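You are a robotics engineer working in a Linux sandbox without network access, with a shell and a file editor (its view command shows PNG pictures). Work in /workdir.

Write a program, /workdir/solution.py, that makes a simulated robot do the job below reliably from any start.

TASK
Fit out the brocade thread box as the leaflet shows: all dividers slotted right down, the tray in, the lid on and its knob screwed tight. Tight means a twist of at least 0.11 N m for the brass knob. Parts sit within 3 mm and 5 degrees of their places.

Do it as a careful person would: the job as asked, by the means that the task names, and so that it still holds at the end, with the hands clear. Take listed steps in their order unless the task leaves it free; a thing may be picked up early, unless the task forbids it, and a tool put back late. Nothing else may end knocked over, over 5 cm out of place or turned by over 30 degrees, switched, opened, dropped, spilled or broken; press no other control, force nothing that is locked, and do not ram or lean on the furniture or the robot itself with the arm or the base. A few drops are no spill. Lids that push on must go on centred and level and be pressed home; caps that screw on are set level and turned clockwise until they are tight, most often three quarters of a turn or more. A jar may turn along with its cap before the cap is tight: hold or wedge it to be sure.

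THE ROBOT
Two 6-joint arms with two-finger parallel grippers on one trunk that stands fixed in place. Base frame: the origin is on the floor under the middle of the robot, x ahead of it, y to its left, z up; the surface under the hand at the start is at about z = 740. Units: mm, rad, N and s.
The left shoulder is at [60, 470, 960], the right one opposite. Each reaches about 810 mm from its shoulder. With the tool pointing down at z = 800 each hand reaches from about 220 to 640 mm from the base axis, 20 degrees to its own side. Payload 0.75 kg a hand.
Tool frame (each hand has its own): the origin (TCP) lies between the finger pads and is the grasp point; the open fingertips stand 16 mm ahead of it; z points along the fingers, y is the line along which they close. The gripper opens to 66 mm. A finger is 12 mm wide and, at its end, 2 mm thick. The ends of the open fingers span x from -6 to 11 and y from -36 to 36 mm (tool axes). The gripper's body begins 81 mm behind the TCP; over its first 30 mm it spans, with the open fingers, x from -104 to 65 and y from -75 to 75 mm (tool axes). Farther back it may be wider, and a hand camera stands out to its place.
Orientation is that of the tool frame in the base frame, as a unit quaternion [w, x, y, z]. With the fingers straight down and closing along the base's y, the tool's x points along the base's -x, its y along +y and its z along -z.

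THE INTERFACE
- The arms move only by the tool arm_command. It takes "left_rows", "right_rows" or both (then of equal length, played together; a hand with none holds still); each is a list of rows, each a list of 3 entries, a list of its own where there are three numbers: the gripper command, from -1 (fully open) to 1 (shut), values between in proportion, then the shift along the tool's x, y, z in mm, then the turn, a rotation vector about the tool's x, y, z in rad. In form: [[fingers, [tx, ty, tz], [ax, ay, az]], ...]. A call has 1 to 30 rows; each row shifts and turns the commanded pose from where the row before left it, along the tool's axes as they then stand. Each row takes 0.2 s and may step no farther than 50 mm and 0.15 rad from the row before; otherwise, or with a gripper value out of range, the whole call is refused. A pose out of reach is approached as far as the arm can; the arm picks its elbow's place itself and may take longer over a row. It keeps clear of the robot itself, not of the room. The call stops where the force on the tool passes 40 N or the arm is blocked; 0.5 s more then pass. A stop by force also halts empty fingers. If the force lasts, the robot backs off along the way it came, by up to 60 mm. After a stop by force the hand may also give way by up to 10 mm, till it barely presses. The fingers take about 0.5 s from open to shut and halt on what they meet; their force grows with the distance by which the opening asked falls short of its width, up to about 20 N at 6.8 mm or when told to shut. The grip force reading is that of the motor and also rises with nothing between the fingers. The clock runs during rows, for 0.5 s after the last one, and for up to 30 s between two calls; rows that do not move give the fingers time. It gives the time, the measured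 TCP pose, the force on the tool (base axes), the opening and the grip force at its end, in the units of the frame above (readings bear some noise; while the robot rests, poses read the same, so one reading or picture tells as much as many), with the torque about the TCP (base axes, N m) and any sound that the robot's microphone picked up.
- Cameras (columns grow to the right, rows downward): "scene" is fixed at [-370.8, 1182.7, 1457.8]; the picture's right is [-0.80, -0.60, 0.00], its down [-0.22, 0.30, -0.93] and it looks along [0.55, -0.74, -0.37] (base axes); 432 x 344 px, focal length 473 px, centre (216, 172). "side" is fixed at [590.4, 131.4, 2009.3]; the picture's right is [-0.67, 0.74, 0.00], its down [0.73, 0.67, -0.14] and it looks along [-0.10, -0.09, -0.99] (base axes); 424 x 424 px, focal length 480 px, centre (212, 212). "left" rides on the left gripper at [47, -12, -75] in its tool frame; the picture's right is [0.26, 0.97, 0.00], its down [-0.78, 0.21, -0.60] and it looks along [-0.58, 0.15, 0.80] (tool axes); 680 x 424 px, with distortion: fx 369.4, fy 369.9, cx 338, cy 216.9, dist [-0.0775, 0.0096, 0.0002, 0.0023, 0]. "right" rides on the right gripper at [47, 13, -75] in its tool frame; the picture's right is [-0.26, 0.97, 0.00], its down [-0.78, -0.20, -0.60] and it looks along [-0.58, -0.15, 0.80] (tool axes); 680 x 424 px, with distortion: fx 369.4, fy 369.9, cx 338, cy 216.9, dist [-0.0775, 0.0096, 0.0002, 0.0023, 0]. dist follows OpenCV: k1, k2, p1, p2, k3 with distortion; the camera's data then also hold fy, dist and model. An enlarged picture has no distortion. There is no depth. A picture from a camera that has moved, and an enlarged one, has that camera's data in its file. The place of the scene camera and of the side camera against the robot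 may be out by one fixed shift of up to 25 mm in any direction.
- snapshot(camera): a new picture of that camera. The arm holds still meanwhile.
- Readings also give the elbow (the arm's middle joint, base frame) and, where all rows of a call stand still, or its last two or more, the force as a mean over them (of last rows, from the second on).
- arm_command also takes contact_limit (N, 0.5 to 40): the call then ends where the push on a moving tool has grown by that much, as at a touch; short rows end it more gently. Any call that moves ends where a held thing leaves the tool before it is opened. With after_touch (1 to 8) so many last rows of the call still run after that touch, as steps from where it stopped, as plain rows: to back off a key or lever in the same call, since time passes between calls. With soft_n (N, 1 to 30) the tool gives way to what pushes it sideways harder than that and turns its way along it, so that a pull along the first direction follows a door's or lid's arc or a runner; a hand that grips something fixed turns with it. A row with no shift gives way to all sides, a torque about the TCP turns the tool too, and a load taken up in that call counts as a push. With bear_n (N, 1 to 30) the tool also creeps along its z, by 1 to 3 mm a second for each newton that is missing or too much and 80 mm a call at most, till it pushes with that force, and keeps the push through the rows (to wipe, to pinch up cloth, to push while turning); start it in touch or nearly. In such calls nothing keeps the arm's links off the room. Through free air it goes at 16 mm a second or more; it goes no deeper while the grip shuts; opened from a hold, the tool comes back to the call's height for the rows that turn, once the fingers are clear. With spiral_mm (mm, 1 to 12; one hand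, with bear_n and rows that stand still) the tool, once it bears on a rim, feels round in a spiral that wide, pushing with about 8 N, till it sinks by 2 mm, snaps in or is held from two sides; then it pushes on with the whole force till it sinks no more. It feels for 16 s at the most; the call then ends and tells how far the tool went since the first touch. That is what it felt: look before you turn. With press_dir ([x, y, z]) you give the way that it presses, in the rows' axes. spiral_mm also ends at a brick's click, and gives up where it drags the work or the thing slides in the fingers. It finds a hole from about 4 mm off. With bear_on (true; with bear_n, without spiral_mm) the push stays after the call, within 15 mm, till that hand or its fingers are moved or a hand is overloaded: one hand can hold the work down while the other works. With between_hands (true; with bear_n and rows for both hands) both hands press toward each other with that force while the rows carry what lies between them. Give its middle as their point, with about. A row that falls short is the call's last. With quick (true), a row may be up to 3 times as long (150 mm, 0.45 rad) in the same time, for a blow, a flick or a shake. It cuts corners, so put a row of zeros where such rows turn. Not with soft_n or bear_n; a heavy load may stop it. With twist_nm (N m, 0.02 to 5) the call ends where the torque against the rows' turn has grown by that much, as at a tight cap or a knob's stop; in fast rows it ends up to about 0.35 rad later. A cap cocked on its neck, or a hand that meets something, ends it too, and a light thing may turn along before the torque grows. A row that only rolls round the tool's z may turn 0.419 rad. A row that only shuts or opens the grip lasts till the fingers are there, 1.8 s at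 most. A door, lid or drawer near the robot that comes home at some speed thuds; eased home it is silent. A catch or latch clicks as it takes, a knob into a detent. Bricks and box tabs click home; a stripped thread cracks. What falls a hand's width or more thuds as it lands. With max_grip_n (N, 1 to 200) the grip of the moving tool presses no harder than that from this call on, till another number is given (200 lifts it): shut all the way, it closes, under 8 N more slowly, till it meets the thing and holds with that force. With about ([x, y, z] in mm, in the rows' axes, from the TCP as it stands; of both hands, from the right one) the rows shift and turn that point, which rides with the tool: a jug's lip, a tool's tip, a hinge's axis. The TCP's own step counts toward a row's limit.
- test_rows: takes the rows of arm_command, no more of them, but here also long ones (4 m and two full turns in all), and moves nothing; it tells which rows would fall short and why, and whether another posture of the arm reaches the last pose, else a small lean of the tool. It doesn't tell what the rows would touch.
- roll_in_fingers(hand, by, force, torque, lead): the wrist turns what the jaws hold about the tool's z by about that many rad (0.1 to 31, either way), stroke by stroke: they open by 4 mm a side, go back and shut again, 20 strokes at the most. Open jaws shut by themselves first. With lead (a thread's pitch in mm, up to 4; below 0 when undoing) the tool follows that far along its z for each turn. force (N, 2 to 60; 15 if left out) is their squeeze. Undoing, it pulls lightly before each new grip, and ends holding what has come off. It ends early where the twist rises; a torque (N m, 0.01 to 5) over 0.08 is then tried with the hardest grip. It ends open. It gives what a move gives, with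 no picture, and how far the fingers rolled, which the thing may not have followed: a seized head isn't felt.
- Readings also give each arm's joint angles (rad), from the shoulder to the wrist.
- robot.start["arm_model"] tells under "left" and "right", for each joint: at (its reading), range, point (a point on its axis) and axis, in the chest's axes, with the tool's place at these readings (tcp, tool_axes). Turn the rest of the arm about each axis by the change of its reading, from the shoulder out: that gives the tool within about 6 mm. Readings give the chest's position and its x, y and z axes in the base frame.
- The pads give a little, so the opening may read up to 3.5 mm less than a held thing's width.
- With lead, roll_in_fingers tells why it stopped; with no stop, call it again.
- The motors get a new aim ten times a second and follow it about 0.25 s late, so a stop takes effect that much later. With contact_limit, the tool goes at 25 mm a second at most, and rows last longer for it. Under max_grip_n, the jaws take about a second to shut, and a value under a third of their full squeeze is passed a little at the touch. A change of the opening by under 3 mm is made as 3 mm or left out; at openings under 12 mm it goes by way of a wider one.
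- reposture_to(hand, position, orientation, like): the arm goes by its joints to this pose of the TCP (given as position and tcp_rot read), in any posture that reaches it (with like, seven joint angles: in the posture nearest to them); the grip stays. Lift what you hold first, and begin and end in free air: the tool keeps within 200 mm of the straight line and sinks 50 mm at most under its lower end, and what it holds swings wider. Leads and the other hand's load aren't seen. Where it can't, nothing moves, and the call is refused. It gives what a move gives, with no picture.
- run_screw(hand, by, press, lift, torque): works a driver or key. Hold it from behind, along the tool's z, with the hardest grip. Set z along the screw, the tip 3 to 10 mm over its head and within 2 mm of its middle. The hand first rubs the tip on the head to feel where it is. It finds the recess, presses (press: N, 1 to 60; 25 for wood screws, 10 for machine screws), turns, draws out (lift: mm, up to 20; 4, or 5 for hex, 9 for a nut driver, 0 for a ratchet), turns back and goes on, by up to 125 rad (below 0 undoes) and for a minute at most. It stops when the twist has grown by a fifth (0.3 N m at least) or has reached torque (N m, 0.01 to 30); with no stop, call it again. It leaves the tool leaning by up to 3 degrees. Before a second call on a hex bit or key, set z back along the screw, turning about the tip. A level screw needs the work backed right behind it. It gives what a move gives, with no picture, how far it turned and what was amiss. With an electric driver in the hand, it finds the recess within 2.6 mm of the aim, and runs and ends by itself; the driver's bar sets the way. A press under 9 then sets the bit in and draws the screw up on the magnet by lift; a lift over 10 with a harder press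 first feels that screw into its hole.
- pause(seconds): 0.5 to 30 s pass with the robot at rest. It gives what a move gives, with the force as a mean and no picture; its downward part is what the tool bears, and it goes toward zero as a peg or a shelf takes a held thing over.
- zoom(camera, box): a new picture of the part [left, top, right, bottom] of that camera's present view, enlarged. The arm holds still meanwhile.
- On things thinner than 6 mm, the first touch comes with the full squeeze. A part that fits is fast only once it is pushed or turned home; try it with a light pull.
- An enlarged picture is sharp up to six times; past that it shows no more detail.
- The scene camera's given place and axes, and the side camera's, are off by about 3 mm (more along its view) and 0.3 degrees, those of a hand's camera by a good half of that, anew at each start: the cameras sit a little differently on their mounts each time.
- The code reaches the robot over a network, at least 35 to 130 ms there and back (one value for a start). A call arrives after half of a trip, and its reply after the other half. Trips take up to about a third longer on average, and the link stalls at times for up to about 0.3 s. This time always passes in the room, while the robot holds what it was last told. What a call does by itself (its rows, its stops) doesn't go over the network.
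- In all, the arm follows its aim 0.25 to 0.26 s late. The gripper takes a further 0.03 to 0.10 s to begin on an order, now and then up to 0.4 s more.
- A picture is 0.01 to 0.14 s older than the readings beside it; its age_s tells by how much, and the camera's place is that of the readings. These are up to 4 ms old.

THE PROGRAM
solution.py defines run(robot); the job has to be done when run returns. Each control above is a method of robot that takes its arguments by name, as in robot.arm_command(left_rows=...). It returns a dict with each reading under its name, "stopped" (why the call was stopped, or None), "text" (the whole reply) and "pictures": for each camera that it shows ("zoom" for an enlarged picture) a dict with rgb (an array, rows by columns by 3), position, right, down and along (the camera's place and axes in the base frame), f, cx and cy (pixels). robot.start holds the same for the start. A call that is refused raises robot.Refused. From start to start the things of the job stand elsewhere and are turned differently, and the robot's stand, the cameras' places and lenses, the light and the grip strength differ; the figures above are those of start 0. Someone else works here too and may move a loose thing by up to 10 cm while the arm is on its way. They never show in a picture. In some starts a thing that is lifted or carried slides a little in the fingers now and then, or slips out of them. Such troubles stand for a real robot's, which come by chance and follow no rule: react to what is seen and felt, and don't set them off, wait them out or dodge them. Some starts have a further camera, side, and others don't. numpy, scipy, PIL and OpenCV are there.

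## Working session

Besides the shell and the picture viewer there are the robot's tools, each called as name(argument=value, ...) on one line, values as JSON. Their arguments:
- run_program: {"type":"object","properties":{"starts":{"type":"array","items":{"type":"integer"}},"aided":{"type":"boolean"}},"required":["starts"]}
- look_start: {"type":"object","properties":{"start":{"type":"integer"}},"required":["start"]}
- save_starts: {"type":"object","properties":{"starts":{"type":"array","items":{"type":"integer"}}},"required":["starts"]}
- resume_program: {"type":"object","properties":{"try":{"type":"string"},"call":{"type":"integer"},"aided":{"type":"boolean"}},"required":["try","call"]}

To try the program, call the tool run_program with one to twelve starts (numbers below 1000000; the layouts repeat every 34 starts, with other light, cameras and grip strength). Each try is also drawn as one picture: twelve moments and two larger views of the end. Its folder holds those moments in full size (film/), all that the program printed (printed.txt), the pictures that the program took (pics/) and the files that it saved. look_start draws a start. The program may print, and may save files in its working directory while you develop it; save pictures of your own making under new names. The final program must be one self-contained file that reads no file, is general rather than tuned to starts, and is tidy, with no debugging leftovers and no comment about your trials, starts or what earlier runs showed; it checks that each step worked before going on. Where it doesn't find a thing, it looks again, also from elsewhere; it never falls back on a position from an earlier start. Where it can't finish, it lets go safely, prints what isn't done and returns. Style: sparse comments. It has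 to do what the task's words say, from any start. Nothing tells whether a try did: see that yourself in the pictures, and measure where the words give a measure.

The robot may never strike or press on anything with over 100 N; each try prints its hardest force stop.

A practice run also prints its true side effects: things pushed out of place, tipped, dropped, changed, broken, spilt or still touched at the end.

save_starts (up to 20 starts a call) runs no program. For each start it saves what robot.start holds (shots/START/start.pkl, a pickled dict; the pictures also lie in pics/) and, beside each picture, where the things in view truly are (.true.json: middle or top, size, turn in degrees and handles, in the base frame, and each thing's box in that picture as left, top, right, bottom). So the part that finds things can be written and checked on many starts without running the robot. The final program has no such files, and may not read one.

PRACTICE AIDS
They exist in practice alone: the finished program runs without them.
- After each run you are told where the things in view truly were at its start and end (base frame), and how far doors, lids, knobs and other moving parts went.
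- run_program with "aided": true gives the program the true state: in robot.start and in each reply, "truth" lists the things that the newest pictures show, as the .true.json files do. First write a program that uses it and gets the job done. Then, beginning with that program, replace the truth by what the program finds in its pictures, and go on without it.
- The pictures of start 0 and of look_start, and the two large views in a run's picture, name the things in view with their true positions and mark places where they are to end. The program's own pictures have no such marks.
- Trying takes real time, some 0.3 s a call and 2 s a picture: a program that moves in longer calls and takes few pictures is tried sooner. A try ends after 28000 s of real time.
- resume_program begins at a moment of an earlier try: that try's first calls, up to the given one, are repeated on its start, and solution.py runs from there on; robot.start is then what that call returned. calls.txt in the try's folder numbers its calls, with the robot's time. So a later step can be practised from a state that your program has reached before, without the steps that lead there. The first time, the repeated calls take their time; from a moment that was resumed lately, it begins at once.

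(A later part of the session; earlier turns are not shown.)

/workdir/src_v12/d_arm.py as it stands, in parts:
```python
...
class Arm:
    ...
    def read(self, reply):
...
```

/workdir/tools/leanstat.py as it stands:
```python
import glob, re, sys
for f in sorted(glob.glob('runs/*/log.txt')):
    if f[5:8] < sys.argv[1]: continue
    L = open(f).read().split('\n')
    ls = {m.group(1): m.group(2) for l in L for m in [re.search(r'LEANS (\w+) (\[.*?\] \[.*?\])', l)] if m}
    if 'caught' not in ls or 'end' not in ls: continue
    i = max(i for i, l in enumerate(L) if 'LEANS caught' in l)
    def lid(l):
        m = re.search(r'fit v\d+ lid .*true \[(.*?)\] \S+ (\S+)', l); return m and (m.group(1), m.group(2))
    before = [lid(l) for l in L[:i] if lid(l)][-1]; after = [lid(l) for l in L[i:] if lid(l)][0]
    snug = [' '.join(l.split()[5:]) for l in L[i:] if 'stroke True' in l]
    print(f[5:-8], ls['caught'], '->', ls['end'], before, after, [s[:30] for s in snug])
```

run_program(starts=[176,177,178,179,180,181,182,183,184,185,186,187], aided=true)

```text
start 176: the program ran to its end; ended at 771 s after 369 calls; force stops 0; side effects: none; picture: runs/079_start176/film.png
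truly, at the start (base frame, mm): low divider middle [415.0, 300.0, 757.0], turned -90.0 degrees; cross divider middle [455.0, 300.0, 766.0], turned -90.0 degrees; low divider middle [495.0, 300.0, 757.0], turned -90.0 degrees; cross divider middle [535.0, 300.0, 766.0], turned -90.0 degrees; long divider middle [575.0, 300.0, 766.0], turned -90.0 degrees; low divider middle [615.0, 300.0, 757.0], turned -90.0 degrees; cross divider middle [655.0, 300.0, 766.0], turned -90.0 degrees; long divider middle [695.0, 300.0, 766.0], turned -90.0 degrees; lift-out tray middle [457.0, -317.0, 759.0], turned 81.0 degrees; brocade lid middle [645.0, -220.0, 768.0], turned -92.0 degrees; brass knob middle [380.0, 1.0, 755.0], turned 113.0 degrees; brocade thread box middle [575.0, 40.0, 785.0], turned -90.0 degrees; cartonnage board middle [555.0, 40.0, 749.0], turned -90.0 degrees
truly, at the end (base frame, mm): low divider middle [411.0, 302.0, 757.0], turned -89.0 degrees; cross divider middle [449.0, 302.0, 766.0], turned -89.0 degrees; low divider middle [491.0, 302.0, 757.0], turned -89.0 degrees; cross divider middle [531.0, 303.0, 766.0], turned -89.0 degrees; long divider middle [573.0, 303.0, 766.0], turned -89.0 degrees; low divider middle [611.0, 303.0, 757.0], turned -89.0 degrees; cross divider middle [651.0, 304.0, 766.0], turned -89.0 degrees; long divider middle [451.0, 0.0, 770.0], turned -113.0 degrees; lift-out tray middle [459.0, -315.0, 759.0], turned 82.0 degrees; brocade lid middle [646.0, -216.0, 768.0], turned -91.0 degrees; brass knob middle [622.0, 414.0, 755.0], turned 163.0 degrees
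Looking for the long again: the long is not where it was.
Looking for the long again: the long is not where it was.
Looking for the long again: the long is not where it was.
Looking for the long again: the long is not where it was.
Looking for the long again: the long is not where it was.
Looking for the long again: the long is not where it was.
Stopped: the long could not be fitted
Not fitted: long, cross, cross, cross, tray, low, low, low, lid, knob

start 177: the program ran to its end; ended at 1412 s after 725 calls; force stops 0; side effects: none; picture: runs/079_start177/film.png
truly, at the start (base frame, mm): low divider middle [315.0, 250.0, 757.0], turned -90.0 degrees; cross divider middle [355.0, 250.0, 766.0], turned -90.0 degrees; low divider middle [395.0, 250.0, 757.0], turned -90.0 degrees; cross divider middle [435.0, 250.0, 766.0], turned -90.0 degrees; long divider middle [475.0, 250.0, 766.0], turned -90.0 degrees; low divider middle [515.0, 250.0, 757.0], turned -90.0 degrees; cross divider middle [555.0, 250.0, 766.0], turned -90.0 degrees; long divider middle [595.0, 250.0, 766.0], turned -90.0 degrees; lift-out tray middle [352.0, -357.0, 759.0], turned 72.0 degrees; brocade lid middle [545.0, -270.0, 768.0], turned -92.0 degrees; brass knob middle [275.0, -155.0, 755.0], turned -25.0 degrees; brocade thread box middle [475.0, -10.0, 785.0], turned -90.0 degrees; cartonnage board middle [455.0, -10.0, 749.0], turned -90.0 degrees
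truly, at the end (base frame, mm): low divider middle [317.0, -42.0, 804.0], turned -26.0 degrees; cross divider middle [318.0, -42.0, 770.0], turned -27.0 degrees; low divider middle [338.0, 0.0, 804.0], turned -26.0 degrees; cross divider middle [339.0, 0.0, 770.0], turned -27.0 degrees; long divider middle [320.0, 10.0, 770.0], turned -116.0 degrees; low divider middle [358.0, 42.0, 804.0], turned -26.0 degrees; cross divider middle [360.0, 43.0, 770.0], turned -27.0 degrees; long divider middle [358.0, -10.0, 770.0], turned -116.0 degrees; lift-out tray middle [338.0, 0.0, 803.0], turned 64.0 degrees; brocade lid middle [339.0, 0.0, 828.0], turned -117.0 degrees; brass knob middle [339.0, 0.0, 838.0], turned 69.0 degrees
All parts are fitted and the knob is tight.

start 178: the program ran to its end; ended at 1495 s after 761 calls; force stops 0; side effects: none; picture: runs/079_start178/film.png
truly, at the start (base frame, mm): low divider middle [415.0, 200.0, 757.0], turned -90.0 degrees; cross divider middle [455.0, 200.0, 766.0], turned -90.0 degrees; low divider middle [495.0, 200.0, 757.0], turned -90.0 degrees; cross divider middle [535.0, 200.0, 766.0], turned -90.0 degrees; long divider middle [575.0, 200.0, 766.0], turned -90.0 degrees; low divider middle [615.0, 200.0, 757.0], turned -90.0 degrees; cross divider middle [655.0, 200.0, 766.0], turned -90.0 degrees; long divider middle [695.0, 200.0, 766.0], turned -90.0 degrees; lift-out tray middle [465.0, -320.0, 759.0], turned -87.0 degrees; brocade lid middle [645.0, -320.0, 768.0], turned -92.0 degrees; brass knob middle [371.0, -111.0, 755.0], turned 158.0 degrees; brocade thread box middle [575.0, -60.0, 785.0], turned -90.0 degrees; cartonnage board middle [555.0, -60.0, 749.0], turned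 -90.0 degrees
truly, at the end (base frame, mm): low divider middle [400.0, -58.0, 804.0], turned -22.0 degrees; cross divider middle [399.0, -57.0, 770.0], turned -23.0 degrees; low divider middle [418.0, -15.0, 805.0], turned -23.0 degrees; cross divider middle [418.0, -13.0, 770.0], turned -24.0 degrees; long divider middle [398.0, -5.0, 770.0], turned -113.0 degrees; low divider middle [436.0, 28.0, 805.0], turned -22.0 degrees; cross divider middle [436.0, 30.0, 770.0], turned -24.0 degrees; long divider middle [437.0, -22.0, 770.0], turned -113.0 degrees; lift-out tray middle [418.0, -15.0, 803.0], turned -113.0 degrees; brocade lid middle [418.0, -14.0, 828.0], turned -114.0 degrees; brass knob middle [418.0, -14.0, 838.0], turned 24.0 degrees
All parts are fitted and the knob is tight.

start 179: the program ran to its end; ended at 1495 s after 745 calls; force stops 0; side effects: none; picture: runs/079_start179/film.png
truly, at the start (base frame, mm): low divider middle [315.0, 300.0, 757.0], turned -90.0 degrees; cross divider middle [355.0, 300.0, 766.0], turned -90.0 degrees; low divider middle [395.0, 300.0, 757.0], turned -90.0 degrees; cross divider middle [435.0, 300.0, 766.0], turned -90.0 degrees; long divider middle [475.0, 300.0, 766.0], turned -90.0 degrees; low divider middle [515.0, 300.0, 757.0], turned -90.0 degrees; cross divider middle [555.0, 300.0, 766.0], turned -90.0 degrees; long divider middle [595.0, 300.0, 766.0], turned -90.0 degrees; lift-out tray middle [352.0, -239.0, 759.0], turned -106.0 degrees; brocade lid middle [545.0, -220.0, 768.0], turned -92.0 degrees; brass knob middle [322.0, -47.0, 755.0], turned -151.0 degrees; brocade thread box middle [475.0, 40.0, 785.0], turned -90.0 degrees; cartonnage board middle [455.0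, 40.0, 749.0], turned -90.0 degrees; thread box leaflet middle [774.0, 59.0, 873.0], turned -92.0 degrees
truly, at the end (base frame, mm): low divider middle [320.0, -44.0, 804.0], turned 144.0 degrees; cross divider middle [320.0, -44.0, 770.0], turned 144.0 degrees; low divider middle [347.0, -6.0, 804.0], turned -35.0 degrees; cross divider middle [348.0, -6.0, 770.0], turned -36.0 degrees; long divider middle [330.0, 7.0, 770.0], turned -126.0 degrees; low divider middle [375.0, 33.0, 804.0], turned -36.0 degrees; cross divider middle [375.0, 32.0, 770.0], turned -36.0 degrees; long divider middle [365.0, -19.0, 770.0], turned -126.0 degrees; lift-out tray middle [347.0, -6.0, 803.0], turned -126.0 degrees; brocade lid middle [348.0, -6.0, 828.0], turned -126.0 degrees; brass knob middle [348.0, -6.0, 838.0], turned 89.0 degrees
All parts are fitted and the knob is tight.

start 180: the program ran to its end; ended at 1448 s after 735 calls; force stops 0; side effects: none; picture: runs/079_start180/film.png
truly, at the start (base frame, mm): low divider middle [315.0, 250.0, 757.0], turned -90.0 degrees; cross divider middle [355.0, 250.0, 766.0], turned -90.0 degrees; low divider middle [395.0, 250.0, 757.0], turned -90.0 degrees; cross divider middle [435.0, 250.0, 766.0], turned -90.0 degrees; long divider middle [475.0, 250.0, 766.0], turned -90.0 degrees; low divider middle [515.0, 250.0, 757.0], turned -90.0 degrees; cross divider middle [555.0, 250.0, 766.0], turned -90.0 degrees; long divider middle [595.0, 250.0, 766.0], turned -90.0 degrees; lift-out tray middle [336.0, -271.0, 759.0], turned -102.0 degrees; brocade lid middle [545.0, -270.0, 768.0], turned -92.0 degrees; brass knob middle [314.0, -63.0, 755.0], turned 37.0 degrees; brocade thread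 box middle [475.0, -10.0, 785.0], turned -90.0 degrees; cartonnage board middle [455.0, -10.0, 749.0], turned -90.0 degrees
truly, at the end (base frame, mm): low divider middle [324.0, -39.0, 804.0], turned -28.0 degrees; cross divider middle [323.0, -39.0, 770.0], turned -27.0 degrees; low divider middle [345.0, 3.0, 804.0], turned -26.0 degrees; cross divider middle [345.0, 3.0, 770.0], turned -27.0 degrees; long divider middle [326.0, 13.0, 770.0], turned -117.0 degrees; low divider middle [367.0, 45.0, 804.0], turned -27.0 degrees; cross divider middle [366.0, 44.0, 770.0], turned -27.0 degrees; long divider middle [364.0, -7.0, 770.0], turned -117.0 degrees; lift-out tray middle [345.0, 3.0, 803.0], turned -117.0 degrees; brocade lid middle [345.0, 2.0, 828.0], turned -117.0 degrees; brass knob middle [345.0, 2.0, 838.0], turned -88.0 degrees
Looking for the tray again: a part slipped out of the right hand.
All parts are fitted and the knob is tight.

start 181: the program ran to its end; ended at 1482 s after 743 calls; force stops 0; side effects: none; picture: runs/079_start181/film.png
truly, at the start (base frame, mm): low divider middle [365.0, 300.0, 757.0], turned -90.0 degrees; cross divider middle [405.0, 300.0, 766.0], turned -90.0 degrees; low divider middle [445.0, 300.0, 757.0], turned -90.0 degrees; cross divider middle [485.0, 300.0, 766.0], turned -90.0 degrees; long divider middle [525.0, 300.0, 766.0], turned -90.0 degrees; low divider middle [565.0, 300.0, 757.0], turned -90.0 degrees; cross divider middle [605.0, 300.0, 766.0], turned -90.0 degrees; long divider middle [645.0, 300.0, 766.0], turned -90.0 degrees; lift-out tray middle [407.0, -208.0, 759.0], turned 77.0 degrees; brocade lid middle [595.0, -220.0, 768.0], turned -92.0 degrees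; brass knob middle [334.0, -16.0, 755.0], turned -25.0 degrees; brocade thread box middle [525.0, 40.0, 785.0], turned -90.0 degrees; cartonnage board middle [505.0, 40.0, 749.0], turned -90.0 degrees
truly, at the end (base frame, mm): low divider middle [360.0, -24.0, 804.0], turned -24.0 degrees; cross divider middle [361.0, -22.0, 770.0], turned -24.0 degrees; low divider middle [380.0, 19.0, 804.0], turned -24.0 degrees; cross divider middle [380.0, 20.0, 770.0], turned -24.0 degrees; long divider middle [361.0, 29.0, 770.0], turned -115.0 degrees; low divider middle [399.0, 62.0, 804.0], turned -24.0 degrees; cross divider middle [400.0, 63.0, 770.0], turned -24.0 degrees; long divider middle [400.0, 12.0, 770.0], turned -115.0 degrees; lift-out tray middle [380.0, 20.0, 803.0], turned 65.0 degrees; brocade lid middle [380.0, 20.0, 828.0], turned -115.0 degrees; brass knob middle [380.0, 20.0, 838.0], turned -154.0 degrees
All parts are fitted and the knob is tight.

start 182: the program ran to its end; ended at 1471 s after 744 calls; force stops 0; side effects: none; picture: runs/079_start182/film.png
truly, at the start (base frame, mm): low divider middle [365.0, 300.0, 757.0], turned -90.0 degrees; cross divider middle [405.0, 300.0, 766.0], turned -90.0 degrees; low divider middle [445.0, 300.0, 757.0], turned -90.0 degrees; cross divider middle [485.0, 300.0, 766.0], turned -90.0 degrees; long divider middle [525.0, 300.0, 766.0], turned -90.0 degrees; low divider middle [565.0, 300.0, 757.0], turned -90.0 degrees; cross divider middle [605.0, 300.0, 766.0], turned -90.0 degrees; long divider middle [645.0, 300.0, 766.0], turned -90.0 degrees; lift-out tray middle [389.0, -263.0, 759.0], turned 112.0 degrees; brocade lid middle [595.0, -220.0, 768.0], turned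 -92.0 degrees; brass knob middle [349.0, -36.0, 755.0], turned 112.0 degrees; brocade thread box middle [525.0, 40.0, 785.0], turned -90.0 degrees; cartonnage board middle [505.0, 40.0, 749.0], turned -90.0 degrees
truly, at the end (base frame, mm): low divider middle [367.0, -42.0, 804.0], turned 154.0 degrees; cross divider middle [368.0, -42.0, 770.0], turned 154.0 degrees; low divider middle [387.0, 0.0, 804.0], turned -27.0 degrees; cross divider middle [388.0, 0.0, 770.0], turned -26.0 degrees; long divider middle [369.0, 10.0, 770.0], turned -116.0 degrees; low divider middle [407.0, 43.0, 805.0], turned -24.0 degrees; cross divider middle [408.0, 42.0, 770.0], turned -26.0 degrees; long divider middle [407.0, -9.0, 770.0], turned -116.0 degrees; lift-out tray middle [387.0, 0.0, 803.0], turned 64.0 degrees; brocade lid middle [388.0, 0.0, 828.0], turned -116.0 degrees; brass knob middle [388.0, 0.0, 838.0], turned -2.0 degrees
All parts are fitted and the knob is tight.

start 183: the program ran to its end; ended at 357 s after 195 calls; force stops 0; side effects: none; picture: runs/079_start183/film.png
truly, at the start (base frame, mm): low divider middle [465.0, 300.0, 757.0], turned -90.0 degrees; cross divider middle [505.0, 300.0, 766.0], turned -90.0 degrees; low divider middle [545.0, 300.0, 757.0], turned -90.0 degrees; cross divider middle [585.0, 300.0, 766.0], turned -90.0 degrees; long divider middle [625.0, 300.0, 766.0], turned -90.0 degrees; low divider middle [665.0, 300.0, 757.0], turned -90.0 degrees; cross divider middle [705.0, 300.0, 766.0], turned -90.0 degrees; long divider middle [745.0, 300.0, 766.0], turned -90.0 degrees; lift-out tray middle [505.0, -284.0, 759.0], turned -113.0 degrees; brocade lid middle [695.0, -220.0, 768.0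], turned -92.0 degrees; brass knob middle [425.0, 10.0, 755.0], turned -135.0 degrees; brocade thread box middle [625.0, 40.0, 785.0], turned -90.0 degrees; cartonnage board middle [605.0, 40.0, 749.0], turned -90.0 degrees
truly, at the end (base frame, mm): low divider middle [465.0, 300.0, 757.0], turned -90.0 degrees; cross divider middle [505.0, 300.0, 766.0], turned -90.0 degrees; low divider middle [545.0, 300.0, 757.0], turned -90.0 degrees; cross divider middle [585.0, 300.0, 766.0], turned -90.0 degrees; long divider middle [625.0, 300.0, 766.0], turned -90.0 degrees; low divider middle [665.0, 300.0, 757.0], turned -90.0 degrees; cross divider middle [705.0, 300.0, 766.0], turned -90.0 degrees; long divider middle [745.0, 300.0, 766.0], turned -90.0 degrees; lift-out tray middle [505.0, -284.0, 759.0], turned -113.0 degrees; brocade lid middle [695.0, -220.0, 768.0], turned -92.0 degrees; brass knob middle [425.0, 10.0, 755.0], turned -135.0 degrees
Stopped: the knob was not found
Not fitted: long, cross, tray, low, lid, knob

start 184: the program ran to its end; ended at 1644 s after 814 calls; force stops 0; side effects: none; picture: runs/079_start184/film.png
truly, at the start (base frame, mm): low divider middle [465.0, 300.0, 757.0], turned -90.0 degrees; cross divider middle [505.0, 300.0, 766.0], turned -90.0 degrees; low divider middle [545.0, 300.0, 757.0], turned -90.0 degrees; cross divider middle [585.0, 300.0, 766.0], turned -90.0 degrees; long divider middle [625.0, 300.0, 766.0], turned -90.0 degrees; low divider middle [665.0, 300.0, 757.0], turned -90.0 degrees; cross divider middle [705.0, 300.0, 766.0], turned -90.0 degrees; long divider middle [745.0, 300.0, 766.0], turned -90.0 degrees; lift-out tray middle [492.0, -235.0, 759.0],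 turned 88.0 degrees; brocade lid middle [695.0, -220.0, 768.0], turned -92.0 degrees; brass knob middle [459.0, -69.0, 755.0], turned -18.0 degrees; brocade thread box middle [625.0, 40.0, 785.0], turned -90.0 degrees; cartonnage board middle [605.0, 40.0, 749.0], turned -90.0 degrees
truly, at the end (base frame, mm): low divider middle [453.0, 54.0, 804.0], turned -13.0 degrees; cross divider middle [454.0, 54.0, 770.0], turned -13.0 degrees; low divider middle [463.0, 100.0, 804.0], turned -13.0 degrees; cross divider middle [464.0, 100.0, 770.0], turned -13.0 degrees; long divider middle [443.0, 104.0, 770.0], turned -103.0 degrees; low divider middle [474.0, 146.0, 805.0], turned -11.0 degrees; cross divider middle [474.0, 145.0, 770.0], turned -13.0 degrees; long divider middle [485.0, 95.0, 770.0], turned -103.0 degrees; lift-out tray middle [463.0, 100.0, 803.0], turned 77.0 degrees; brocade lid middle [464.0, 100.0, 828.0], turned -103.0 degrees; brass knob middle [464.0, 100.0, 838.0], turned -154.0 degrees
All parts are fitted and the knob is tight.

start 185: the program ran to its end; ended at 1562 s after 773 calls; force stops 0; side effects: none; picture: runs/079_start185/film.png
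truly, at the start (base frame, mm): low divider middle [465.0, 300.0, 757.0], turned -90.0 degrees; cross divider middle [505.0, 300.0, 766.0], turned -90.0 degrees; low divider middle [545.0, 300.0, 757.0], turned -90.0 degrees; cross divider middle [585.0, 300.0, 766.0], turned -90.0 degrees; long divider middle [625.0, 300.0, 766.0], turned -90.0 degrees; low divider middle [665.0, 300.0, 757.0], turned -90.0 degrees; cross divider middle [705.0, 300.0, 766.0], turned -90.0 degrees; long divider middle [745.0, 300.0, 766.0], turned -90.0 degrees; lift-out tray middle [495.0, -316.0, 759.0], turned 90.0 degrees; brocade lid middle [695.0, -220.0, 768.0], turned -92.0 degrees; brass knob middle [453.0, -65.0, 755.0], turned 70.0 degrees; brocade thread box middle [625.0, 40.0, 785.0], turned -90.0 degrees; cartonnage board middle [605.0, 40.0, 749.0], turned -90.0 degrees
truly, at the end (base frame, mm): low divider middle [454.0, 40.0, 804.0], turned -12.0 degrees; cross divider middle [455.0, 41.0, 770.0], turned -12.0 degrees; low divider middle [464.0, 86.0, 804.0], turned -12.0 degrees; cross divider middle [464.0, 87.0, 770.0], turned -12.0 degrees; long divider middle [443.0, 92.0, 770.0], turned -102.0 degrees; low divider middle [473.0, 132.0, 804.0], turned -12.0 degrees; cross divider middle [474.0, 133.0, 770.0], turned -12.0 degrees; long divider middle [485.0, 82.0, 770.0], turned -102.0 degrees; lift-out tray middle [464.0, 86.0, 803.0], turned 78.0 degrees; brocade lid middle [464.0, 87.0, 828.0], turned -103.0 degrees; brass knob middle [464.0, 87.0, 838.0], turned -105.0 degrees
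All parts are fitted and the knob is tight.

start 186: the program ran to its end; ended at 1486 s after 745 calls; force stops 0; side effects: none; picture: runs/079_start186/film.png
truly, at the start (base frame, mm): low divider middle [415.0, 250.0, 757.0], turned -90.0 degrees; cross divider middle [455.0, 250.0, 766.0], turned -90.0 degrees; low divider middle [495.0, 250.0, 757.0], turned -90.0 degrees; cross divider middle [535.0, 250.0, 766.0], turned -90.0 degrees; long divider middle [575.0, 250.0, 766.0], turned -90.0 degrees; low divider middle [615.0, 250.0, 757.0], turned -90.0 degrees; cross divider middle [655.0, 250.0, 766.0], turned -90.0 degrees; long divider middle [695.0, 250.0, 766.0], turned -90.0 degrees; lift-out tray middle [448.0, -307.0, 759.0], turned 66.0 degrees; brocade lid middle [645.0, -270.0, 768.0], turned -92.0 degrees; brass knob middle [402.0, -36.0, 755.0], turned -104.0 degrees; brocade thread box middle [575.0, -10.0, 785.0], turned -90.0 degrees; cartonnage board middle [555.0, -10.0, 749.0], turned -90.0 degrees
truly, at the end (base frame, mm): low divider middle [424.0, -22.0, 804.0], turned -24.0 degrees; cross divider middle [423.0, -23.0, 770.0], turned -24.0 degrees; low divider middle [444.0, 21.0, 804.0], turned -24.0 degrees; cross divider middle [442.0, 20.0, 770.0], turned -24.0 degrees; long divider middle [423.0, 29.0, 770.0], turned -114.0 degrees; low divider middle [463.0, 64.0, 804.0], turned -22.0 degrees; cross divider middle [461.0, 63.0, 770.0], turned -24.0 degrees; long divider middle [462.0, 11.0, 770.0], turned -114.0 degrees; lift-out tray middle [443.0, 21.0, 803.0], turned 66.0 degrees; brocade lid middle [442.0, 20.0, 828.0], turned -114.0 degrees; brass knob middle [442.0, 20.0, 838.0], turned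 119.0 degrees
All parts are fitted and the knob is tight.

start 187: the program ran to its end; ended at 1457 s after 736 calls; force stops 0; side effects: none; picture: runs/079_start187/film.png
truly, at the start (base frame, mm): low divider middle [415.0, 350.0, 757.0], turned -90.0 degrees; cross divider middle [455.0, 350.0, 766.0], turned -90.0 degrees; low divider middle [495.0, 350.0, 757.0], turned -90.0 degrees; cross divider middle [535.0, 350.0, 766.0], turned -90.0 degrees; long divider middle [575.0, 350.0, 766.0], turned -90.0 degrees; low divider middle [615.0, 350.0, 757.0], turned -90.0 degrees; cross divider middle [655.0, 350.0, 766.0], turned -90.0 degrees; long divider middle [695.0, 350.0, 766.0], turned -90.0 degrees; lift-out tray middle [451.0, -165.0, 759.0], turned -176.0 degrees; brocade lid middle [645.0, -170.0, 768.0], turned -92.0 degrees; brass knob middle [393.0, 8.0, 755.0], turned 88.0 degrees; brocade thread box middle [575.0, 90.0, 785.0], turned -90.0 degrees; cartonnage board middle [555.0, 90.0, 749.0], turned -90.0 degrees
truly, at the end (base frame, mm): low divider middle [402.0, -7.0, 804.0], turned 154.0 degrees; cross divider middle [401.0, -8.0, 770.0], turned -25.0 degrees; low divider middle [422.0, 35.0, 804.0], turned -25.0 degrees; cross divider middle [421.0, 35.0, 770.0], turned -25.0 degrees; long divider middle [402.0, 44.0, 770.0], turned -115.0 degrees; low divider middle [442.0, 77.0, 804.0], turned -25.0 degrees; cross divider middle [441.0, 77.0, 770.0], turned -25.0 degrees; long divider middle [441.0, 26.0, 770.0], turned -115.0 degrees; lift-out tray middle [422.0, 35.0, 803.0], turned -115.0 degrees; brocade lid middle [421.0, 35.0, 828.0], turned -115.0 degrees; brass knob middle [421.0, 35.0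, 838.0], turned -97.0 degrees
All parts are fitted and the knob is tight.
```

```bash
cd /workdir; python3 tools/leanstat.py 079; grep -h "LEANS tidied" runs/079*/log.txt; echo; grep "knob near\|KNOB IS" runs/079_start183/log.txt | cut -c1-150; echo; grep -v "  fit \|settle" runs/079_start176/log.txt | cut -c1-200 | sed -n '/looked/,$p' | head -70
```

```text
079_start177 [0, 0, 0] [0, 0, 0] -> [0, 0, 0] [0, 0, 0] ('337.0, -1.0', '-116.0') ('339.0, 0.0', '-117.0') ['-0.07 [0. 2.2 0.9] [ 1.9 1.9 2']
079_start178 [0, 3, 5] [0, 0, 0] -> [0, 3, 4] [0, 0, 0] ('351.0, 6.0', '-106.0') ('352.0, 6.0', '-108.0') ['-0.16 [0.4 1. 1.2] [ 1. 2.3 22']
079_start179 [0, 0, 0] [0, 1, 0] -> [0, 0, 0] [0, 0, 0] ('347.0, -6.0', '-117.0') ('348.0, -6.0', '-126.0') ['-0.18 [ 2.1 -3.7 0.1] [ 1.5 -0']
079_start180 [0, 0, 0] [0, 0, 0] -> [0, 0, 0] [0, 0, 0] ('343.0, 3.0', '-116.0') ('345.0, 2.0', '-117.0') ['-0.12 [0.8 2.6 5.1] [ 1. 3.1 2']
079_start181 [1, 1, 0] [0, 0, 0] -> [1, 0, 0] [0, 0, 0] ('380.0, 21.0', '-113.0') ('380.0, 20.0', '-115.0') ['-0.08 [1.3 0.6 1.3] [ 2.2 -1.4']
079_start182 [0, 0, 0] [0, 0, 0] -> [0, 0, 3] [0, 0, 0] ('367.0, 15.0', '-113.0') ('368.0, 14.0', '-114.0') ['-0.17 [ 0.9 -0.2 0.8] [ 1.5 -1']
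079_start184 [0, 0, 4] [0, 0, 0] -> [0, 0, 3] [0, 0, 0] ('381.0, 86.0', '-89.0') ('381.0, 87.0', '-91.0') ['-0.13 [ 1.6 -1.4 0.2] [ 3.1 -0']
079_start185 [0, 0, 0] [0, 0, 0] -> [0, 0, 0] [0, 0, 0] ('399.0, 56.0', '-92.0') ('400.0, 55.0', '-93.0') ['-0.1 [ 0.9 -1.7 -0.1] [ 1. -1.']
079_start186 [0, 0, 0] [0, 0, 0] -> [0, 0, 0] [0, 0, 0] ('390.0, 39.0', '-108.0') ('391.0, 39.0', '-110.0') ['-0.11 [ 0.1 -1.4 1.9] [ 2.9 -1']
079_start187 [0, 0, 0] [0, 0, 0] -> [0, 0, 0] [0, 0, 0] ('389.0, 36.0', '-109.0') ('389.0, 36.0', '-109.0') ['-0.15 [ 1.9 -2.6 1.2] [ 0. -2.']
 770.6 c369 LEANS tidied [0, 0, 0] [6, 0, 0] [0, 9] [0] [0]
1411.9 c725 LEANS tidied [0, 0, 0] [0, 0, 0] [0, 0] [0] [0]
1495.0 c761 LEANS tidied [0, 3, 4] [0, 0, 0] [0, 0] [0] [0]
1495.3 c745 LEANS tidied [0, 0, 0] [0, 0, 0] [0, 0] [0] [0]
1447.5 c735 LEANS tidied [0, 0, 0] [0, 0, 0] [0, 0] [0] [0]
1481.9 c743 LEANS tidied [1, 0, 0] [0, 0, 0] [0, 0] [0] [0]
1471.1 c744 LEANS tidied [0, 0, 3] [0, 0, 0] [0, 0] [0] [0]
 357.1 c195 LEANS tidied [0, 0, 0] [0, 0, 0] [0, 0] [0] [0]
1644.2 c814 LEANS tidied [0, 0, 3] [0, 0, 0] [0, 0] [0] [0]
1561.7 c773 LEANS tidied [0, 0, 0] [0, 0, 0] [0, 0] [0] [0]
1486.0 c745 LEANS tidied [0, 0, 0] [0, 0, 0] [0, 0] [0] [0]
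1457.3 c736 LEANS tidied [0, 0, 0] [0, 0, 0] [0, 0] [0] [0]

 173.8 c91 knob near [429.  20. 745.] 28 0.41 [429.5   6.7 745.2] yaw 20.0 tilt 0.0
 176.5 c94 knob near [427.  18. 745.] 29 0.42 [429.6   6.9 745.2] yaw 20.0 tilt 0.0
 193.6 c102 knob near [427.  18. 745.] 31 0.42 [429.7   7.3 745.2] yaw 20.0 tilt 0.0
 209.4 c110 knob near [428.  17. 745.] 33 0.43 [429.5   6.6 745.2] yaw 20.0 tilt 0.0
 245.0 c132 knob near [423.  20. 745.] 39 0.36 [430.4   9.2 745.2] yaw 30.0 tilt 0.0
 262.8 c140 knob near [426.  21. 745.] 41 0.35 [430.8   8.7 745.2] yaw 30.0 tilt 0.0
 282.1 c151 knob near [430.  10. 745.] 44 0.43 [429.5   6.9 745.2] yaw 20.0 tilt 0.0
 294.8 c160 knob near [431.   3. 745.] 47 0.42 [429.5   8.  745.2] yaw 20.0 tilt 0.0
 312.9 c168 knob near [429.  18. 745.] 49 0.43 [429.5   7.5 745.2] yaw 20.0 tilt 0.0
 329.1 c176 knob near [429.  18. 745.] 51 0.42 [429.7   7.1 745.2] yaw 20.0 tilt 0.0
 343.7 c184 knob near [427.  17. 745.] 53 0.42 [429.6   7.3 745.2] yaw 20.0 tilt 0.0

 190.2 c97 CHECKPOINT 97 looked
 190.2 c97 draw 189.50189546212906 [197, 191, 190, 216, 191] [-37.7 -25.5   0. ] yaw 6.7 tilt 0.0 [-80.  20.   0.]
 214.3 c107 pinched rack 11.7 [-1.2  0.3  0.3] [ 0.1 -0.2  0.2] [2.4 0.3 0. ]
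 220.6 c110 dragged [490.3 335.4 745. ] yaw -83.8 tilt 0.4 aim [488.8 339.8 743.7] yaw -82.6 tilt 0.0 12.1 [-2.8  0.9  3.8]
 229.2 c116 box place 141.64975924949613 [392.4  33.8 743.7] yaw 71.4 tilt 0.0
 229.2 c116 ===== knob left cost 0.7 lean 0
 229.2 c116 aside 6.474534703205839 [545.  450.  743.7] yaw 90.0 tilt 0.0
 233.4 c119 knob check 33 knob 0.93 [343.2  21.1 743.7] yaw 40.5 tilt 0.0 [ 0.6 -1.   0. ] [0. 0. 0.]
 237.3 c122 knob check 34 knob 0.91 [344.5  20.3 743.7] yaw 40.5 tilt 0.0 [ 0.4 -1.4  0. ] [0. 0. 0.]
 255.4 c129 at grasp [ 0.3  0.9 -0.5] [-0.2  0.1  0.1]
 256.5 c130 shut 24.6 [ 1.8 -3.2  2.2]
 259.1 c131 lift 24.6 [1.1 0.6 4.6] [-0.1  0.5  0.1] [-0.3  0.9 -1.1]
 299.9 c147 pinched box 4.7 [ 0.7  0.2 -0.5] [-0.2 -0.   0.1] [-1.6  1.2 -0.9]
 306.2 c148 dragged [395.7  34.  743.6] yaw 72.2 tilt 0.4 aim [392.4  33.8 743.7] yaw 71.4 tilt 0.0 4.7 [ 2.8 -1.5  2.1]
 314.4 c154 box place 89.54956723655162 None
 376.5 c191 calib ['[585.2  41.6 743.9] yaw 90.3 tilt 0.0', '[394.5  33.2 743.9] yaw 72.1 tilt 0.0'] [1.  1.4 1.7 1.1 1.3 2.  1.5 1.7 1.3 1.5 1.3 1.3 1.3 1.4 1.2 1.4 1.  1.5 0.9 1.8 1.6 1.1 1.4 1.8 1.
 376.5 c191    left [-1.64 -0.14 -0.37  3.9  -1.48  3.29 -0.19 -0.06 -0.19  0.17] [ 0.39 -0.08 -0.56] [ 0.09 -0.07 -0.17]
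 376.5 c191    right [-0.17 -0.34  0.22  1.03 -3.82  0.69 -0.13 -0.16 -0.4   0.33] [-0.1  -0.49 -0.37] [-0.02 -0.09 -0.04]
 376.5 c191 calib ['[585.2  41.6 743.9] yaw 90.3 tilt 0.0', '[394.5  33.2 743.9] yaw 72.1 tilt 0.0'] [1.  1.4 1.7 1.1 1.3 2.  1.5 1.7 1.3 1.5 1.3 1.3 1.3 1.4 1.2 1.4 1.  1.5 0.9 1.8 1.6 1.1 1.4 1.8 1.
 376.5 c191    left [-1.64 -0.14 -0.37  3.9  -1.48  3.29 -0.19 -0.06 -0.19  0.17] [ 0.39 -0.08 -0.56] [ 0.09 -0.07 -0.17]
 376.5 c191    right [-0.17 -0.34  0.22  1.03 -3.82  0.69 -0.13 -0.16 -0.4   0.33] [-0.1  -0.49 -0.37] [-0.02 -0.09 -0.04]
 376.5 c191 CHECKPOINT 191 long
 376.5 c191 ===== long left cost 12.2 lean 12
 410.5 c204 at grasp [ 0.  -0.9  1.2] [ 0.1 -0.2  0.3]
 411.6 c205 shut 2.0 [ 6.5 -0.6 -0.2]
 414.2 c206 lift 2.0 [ 1.  -0.8  3.7] [ 0.4  0.  -0. ] [ 7.1 -2.1 -0.5]
 426.8 c212 hover [ 4.  -1.2 87.3] [-0.7  0.3 13.8] [ 2.5 -2.2  0.4] 2.0
 439.1 c217 square seen [ 0.7  0.2 49.9] [-0.1  0.1 -0. ] [-2.4  3.2 -0.2] 2.0
 450.1 c221 in [-0.1  0.6 38.8] [-0.   0.2 -0. ] [ 2.4 -2.7 -0.2] 2.0
 452.2 c223 feel 0.0 [ 0.3  0.9 -0.4] [-0.   0.2 -0. ]
 456.3 c227 SEATED? long True [0.74 0.64 1.44] [0.95 1.   2.44]
 456.3 c227 CHECKPOINT 227 long
 456.3 c227 ===== long left cost 7.6 lean 9
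 466.5 c233 LOST the long is not where it was
 495.5 c246 ===== long left cost 7.5 lean 9
 514.5 c254 LOST the long is not where it was
 543.2 c267 ===== long left cost 7.5 lean 9
 561.9 c275 LOST the long is not where it was
 590.3 c288 ===== long left cost 7.6 lean 9
 608.7 c296 LOST the long is not where it was
 636.9 c309 ===== long left cost 7.5 lean 9
 655.7 c317 LOST the long is not where it was
 685.3 c330 ===== long left cost 7.5 lean 9
 704.1 c338 LOST the long is not where it was
 732.1 c351 Traceback (most recent call last):
  File "solution.py", line 2288, in run
    job.work()
    ~~~~~~~~^^
  File "solution.py", line 2244, in work
    self.arrange()
    ~~~~~~~~~~~~^^
  File "solution.py", line 2253, in arrange
    self.finish()
    ~~~~~~~~~~~^^
  File "solution.py", line 2259, in finish
    self.retry(part, lambda: self.fit_part(part))
    ~~~~~~~~~~^^^^^^^^^^^^^^^^^^^^^^^^^^^^^^^^^^^
  File "solution.py", line 2083, in retry
    raise Trouble(f'the {part.kind} could not be fitted')
<run_path>.Trouble: the long could not be fitted

 757.5 c361 pinched rack 11.7 [-0.9  0.2 -0.4] [ 0.1 -0.3 -0. ] [ 1.1 -0.8 -0.8]
 763.8 c364 dragged [563.2 304.5 742.5] yaw -89.2 tilt 0.5 aim [565.7 301.3 743.7] yaw -89.3 tilt 0.0 12.1 [-3.   2.4  3.7]
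 770.6 c369 LEANS tidied [0, 0, 0] [6, 0, 0] [0, 9] [0] [0]
```

```bash
cd /workdir && awk '$1>=456 && $1<=515' runs/079_start176/log.txt | cut -c1-200 | awk '!/fit v0(5[7-9]|6[0-9]) / || c++<400' | (head -12; echo ...; tail -14); grep "fit v" runs/079_start176/log.txt | awk '$1>=456 && $1<=515' | awk '{print $4}' | uniq | tr '\n' ' '; cat tools/jpg.py; python3 tools/jpg.py runs/079_start183 28 39 44 47; cp /tmp/m.png /tmp/m1.png
```

```text
 456.3 c227   fit v052 box 0.87/344/350 [392.7  29.2 743.5] yaw 71.9 tilt 0.2 step [-1.5 -0.3 -0.2] [-0.   0.1 -0. ] true [382.0, 29.0] 746.0 -108.0 0
 456.3 c227   fit v052 long 0.62/127/149 [412.7  23.4 749.5] yaw 71.9 tilt 0.7 step [0.7 0.7 1.9] [-0.5  0.3  0. ] true [403.0, 22.0] 750.0 -108.0 0
 456.3 c227 SEATED? long True [0.74 0.64 1.44] [0.95 1.   2.44]
 456.3 c227 CHECKPOINT 227 long
 456.3 c227 ===== long left cost 7.6 lean 9
 461.8 c230   fit v053 long 0.79/198/206 [503.8 334.9 746.4] yaw 95.7 tilt 8.7 step [-0.4  5.7  2.6] [8.7 0.  0.1] true [499.0, 334.0] 746.0 -85.0 9
 466.5 c233   fit v054 long 0.43/72/114 [504.7 334.5 744.3] yaw 95.7 tilt 8.8 step [0.5 1.3 0.1] [ 8.8 -0.  -0. ] true [499.0, 334.0] 746.0 -85.0 9
 466.5 c233 LOST the long is not where it was
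 478.9 c240   fit v055 long 0.77/186/193 [504.8 334.4 742.9] yaw 95.4 tilt 7.8 step [ 0.5  1.3 -1.4] [ 7.8  0.6 -0.3] true [499.0, 334.0] 746.0 -85.0 9
 478.9 c240   fit v055 long 0.77/186/193 [504.9 334.4 742.7] yaw 95.4 tilt 7.8 step [-0.  -0.1 -0.2] [ 0.  0. -0.] true [499.0, 334.0] 746.0 -85.0 9
 478.9 c240   fit v055 long 0.76/186/193 [504.1 334.7 744.2] yaw 95.6 tilt 7.7 step [ 0.8  1.8 -5.7] [7.7 0.4 0.6] true [499.0, 334.0] 746.0 -85.0 9
 478.9 c240   fit v055 long 0.77/186/193 [504.3 334.6 743.7] yaw 95.6 tilt 7.7 step [-0.1 -0.3 -0.4] [ 0.  0. -0.] true [499.0, 334.0] 746.0 -85.0 9
...
 495.5 c246   fit v057 long 0.62/132/183 [509.5 335.9 785.3] yaw 95.6 tilt 171.5 step [0.1 0.2 0.2] [-0.1 -0.   0. ] true [499.0, 334.0] 746.0 -85.0 9
 495.5 c246   fit v056 long 0.35/149/355 [541.7 338.7 750. ] yaw 95.7 tilt 97.6 step [  0.8   7.7 -15.8] [-15.4  -0.3  -0.7] true [499.0, 334.0] 746.0 -85.0 9
 495.5 c246   fit v056 long 0.35/78/177 [541.9 335.5 750.9] yaw 95.6 tilt 97.8 step [-3.3 -0.9  0.1] [-0.1  0.   0.4] true [499.0, 334.0] 746.0 -85.0 9
 495.5 c246   fit v057 long 0.35/71/175 [541.8 338.5 749.7] yaw 95.6 tilt 97.5 step [-0.3  0.3 -0.1] [0.1 0.  0. ] true [499.0, 334.0] 746.0 -85.0 9
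 495.5 c246   fit v056 long 0.23/88/332 [521.  337.9 746.8] yaw 95.8 tilt 43.9 step [ 2.   4.  -0.4] [ 8.3 -1.  -0.5] true [499.0, 334.0] 746.0 -85.0 9
 495.5 c246   fit v056 long 0.37/85/197 [520.7 337.9 747.8] yaw 95.8 tilt 43.9 step [-0.  -0.5  0.9] [ 0. -0. -0.] true [499.0, 334.0] 746.0 -85.0 9
 495.5 c246   fit v057 long 0.04/5/136 [520.8 337.5 746.7] yaw 95.8 tilt 43.8 step [-0.5  0.2  0.1] [0.1 0.1 0.1] true [499.0, 334.0] 746.0 -85.0 9
 495.5 c246   fit v056 long 0.74/345/375 [503.4 335.2 746. ] yaw 95.7 tilt 8.6 step [ 0.9 10.   6.2] [30.8 -0.8  0.2] true [499.0, 334.0] 746.0 -85.0 9
 495.5 c246   fit v056 long 0.67/177/197 [503.3 335.1 746.3] yaw 95.7 tilt 8.6 step [-0.1  0.2  0.3] [ 0.1 -0.2  0.1] true [499.0, 334.0] 746.0 -85.0 9
 495.5 c246   fit v057 long 0.84/169/178 [503.9 335.2 745.4] yaw 95.7 tilt 8.6 step [ 0.  -0.6 -0.5] [-0.  0.  0.] true [499.0, 334.0] 746.0 -85.0 9
 495.5 c246 ===== long left cost 7.5 lean 9
 509.8 c251   fit v058 long 0.80/201/207 [503.7 335.1 746.4] yaw 95.7 tilt 8.8 step [-0.1 -0.1  0.5] [0.2 0.  0. ] true [499.0, 334.0] 746.0 -85.0 9
 514.5 c254   fit v059 long 0.40/58/115 [504.4 335.4 746.2] yaw 95.7 tilt 8.8 step [ 0.2 -0.7 -0.1] [ 0.  -0.1 -0. ] true [499.0, 334.0] 746.0 -85.0 9
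 514.5 c254 LOST the long is not where it was
v052 v053 v054 v055 v056 v057 v056 v057 v056 v057 v056 v057 v056 v057 v056 v057 v056 v057 v056 v057 v056 v057 v056 v057 v056 v057 v056 v057 v058 v059 import cv2, numpy as np, sys
ims = [cv2.resize(cv2.imread(f'{sys.argv[1]}/v{int(n):03d}.jpg'), (450, 280)) for n in sys.argv[2:]]
for im, n in zip(ims, sys.argv[2:]): cv2.putText(im, n, (3, 16), 0, .6, (0, 255, 0), 2)
while len(ims) % 3: ims.append(ims[0] * 0)
cv2.imwrite('/tmp/m.png', np.vstack([np.hstack(ims[i:i + 3]) for i in range(0, len(ims), 3)]))
```

View /tmp/m1.png

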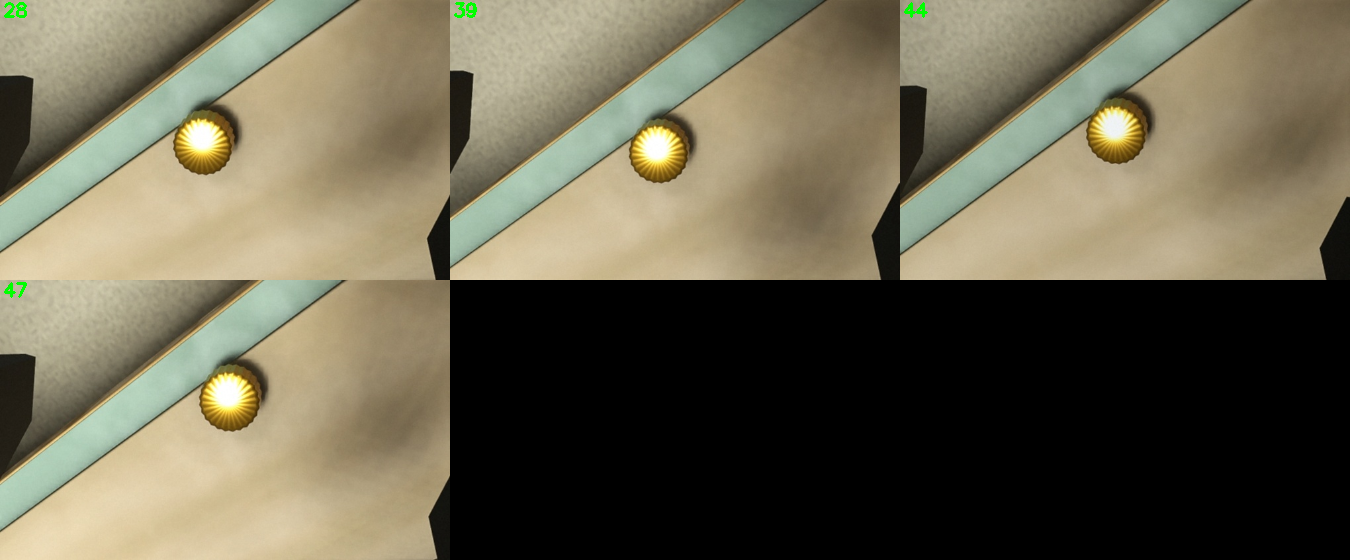

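```bash
cd /workdir && python3 - <<'EOF'
import cv2, numpy as np
ims = [cv2.imread(f'runs/079_start176/v{n:03d}.jpg') for n in (53, 54, 58, 59)]
cv2.imwrite('/tmp/m.png', np.vstack([np.hstack(ims[:2]), np.hstack(ims[2:])]))
EOF
for r in runs/079_start1*/ runs/065*/; do python3 - $r <<'EOF'
import re, sys
L = open(sys.argv[1] + 'log.txt').read().split('\n'); out = []
for i, l in enumerate(L):
    m = re.search(r'===== (long|cross|low|tray|lid)', l)
    if m:
        f = [x for x in L[i + 1:i + 4] if ' fit v' in x][:2]
        out.append(m.group(1)[:2] + ' ' + ','.join(re.search(r' (\d\.\d\d)/', x).group(1)[1:] for x in f))
print(sys.argv[1][5:], ' '.join(out))
EOF
done
```

```text
079_start176/ lo .73,.75 lo .79,.43 lo .80,.40 lo .80,.40 lo .80,.41 lo .80,.39 lo .80,.41
079_start177/ lo .84,.76 lo .85,.80 cr .79,.73 cr .77,.77 cr .73,.74 tr .64,.64 lo .90,.91 lo .88,.86 lo .89,.88 li .75,.82
079_start178/ lo .79,.72 lo .76,.71 cr .66,.82 cr .63,.82 cr .60,.77 tr .65,.57 lo .86,.82 lo .87,.88 lo .86,.83 li .76,.86
079_start179/ lo .80,.57 lo .80,.73 cr .77,.69 cr .77,.71 cr .81,.80 tr .66,.62 lo .87,.88 lo .87,.88 lo .85,.80 li .69,.77
079_start180/ lo .79,.58 lo .80,.63 cr .78,.68 cr .76,.70 cr .75,.62 tr .65,.66 tr .67,.64 lo .86,.90 lo .85,.90 lo .85,.76 li .76,.83
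079_start181/ lo .83,.62 lo .82,.80 cr .84,.67 cr .84,.65 cr .83,.68 tr .65,.61 lo .89,.89 lo .89,.90 lo .89,.86 li .73,.85
079_start182/ lo .80,.73 lo .75,.73 cr .72,.63 cr .74,.74 cr .68,.69 tr .66,.63 lo .85,.84 lo .83,.78 lo .83,.75 li .71,.86
079_start183/ 
079_start184/ lo .80,.71 lo .75,.78 cr .66,.81 cr .66,.83 cr .77,.60 tr .63,.59 lo .87,.87 lo .87,.88 lo .85,.81 li .80,.91
079_start185/ lo .78,.72 lo .73,.81 cr .65,.85 cr .65,.84 cr .65,.72 tr .65,.61 lo .86,.88 lo .86,.87 lo .85,.81 li .79,.89
079_start186/ lo .82,.75 lo .83,.65 cr .71,.85 cr .74,.83 cr .73,.64 tr .65,.59 lo .87,.90 lo .88,.87 lo .88,.82 li .77,.93
079_start187/ lo .79,.87 lo .80,.87 cr .79,.76 cr .77,.73 cr .78,.62 tr .66,.57 lo .89,.92 lo .88,.90 lo .87,.79 li .72,.87
065_start164/ lo .82,.71 lo .83,.75 cr .79,.69 cr .76,.72 cr .79,.87 tr .65,.62 lo .86,.84 lo .85,.88 lo .85,.85 li .76,.86
065_start165/ lo .75,.78 lo .79,.73 cr .75,.69 cr .72,.74 cr .64,.84 tr .60,.53 lo .84,.83 lo .82,.84 lo .81,.79 li .76,.83
065_start166/ lo .79,.84 lo .82,.77 cr .79,.74 cr .77,.72 cr .73,.72 tr .64,.58 lo .88,.85 lo .88,.89 lo .87,.75 li .77,.88
065_start167/ lo .78,.83 lo .82,.77 cr .81,.74 cr .81,.73 cr .76,.79 tr .61,.59 lo .84,.78 lo .85,.85 lo .87,.67 li .78,.85
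065_start168/ lo .78,.70 lo .72,.79 cr .70,.63 cr .67,.78 cr .74,.55 tr .64,.55 lo .84,.85 lo .84,.59 lo .82,.84 li .75,.88
065_start169/ lo .79,.58 lo .80,.62 cr .78,.70 cr .79,.64 cr .72,.61 tr .61,.57 lo .85,.89 lo .84,.77 lo .86,.70 li .72,.79
065_start170/ lo .83,.77 lo .84,.79 cr .82,.65 cr .83,.66 cr .72,.83 tr .60,.52 lo .88,.83 lo .87,.81 lo .86,.85 li .72,.85
065_start171/ lo .77,.66 lo .76,.75 cr .75,.69 cr .64,.78 cr .61,.70 tr .64,.56 lo .84,.85 lo .83,.72 lo .84,.78 li .78,.87
065_start172/ lo .83,.63 lo .82,.66 cr .78,.72 cr .69,.86 cr .78,.64 tr .63,.61 lo .87,.87 lo .85,.82 lo .77,.84 li .75,.88
065_start173/ lo .80,.74 lo .78,.80 cr .66,.82 cr .65,.83 cr .70,.64 tr .66,.61 lo .85,.85 lo .86,.89 lo .88,.77 li .76,.85
065_start174/ lo .81,.73 lo .82,.78 cr .81,.64 cr .76,.82 cr .72,.77 tr .59,.50 lo .88,.84 lo .87,.89 lo .86,.84 li .72,.82
065_start175/ lo .81,.72 lo .78,.75 cr .79,.73 cr .77,.65 cr .77,.61 tr .67,.64 lo .88,.87 lo .88,.85 lo .83,.80 li .78,.91 li .68,.88 li .61,.85 li .70,.87
```

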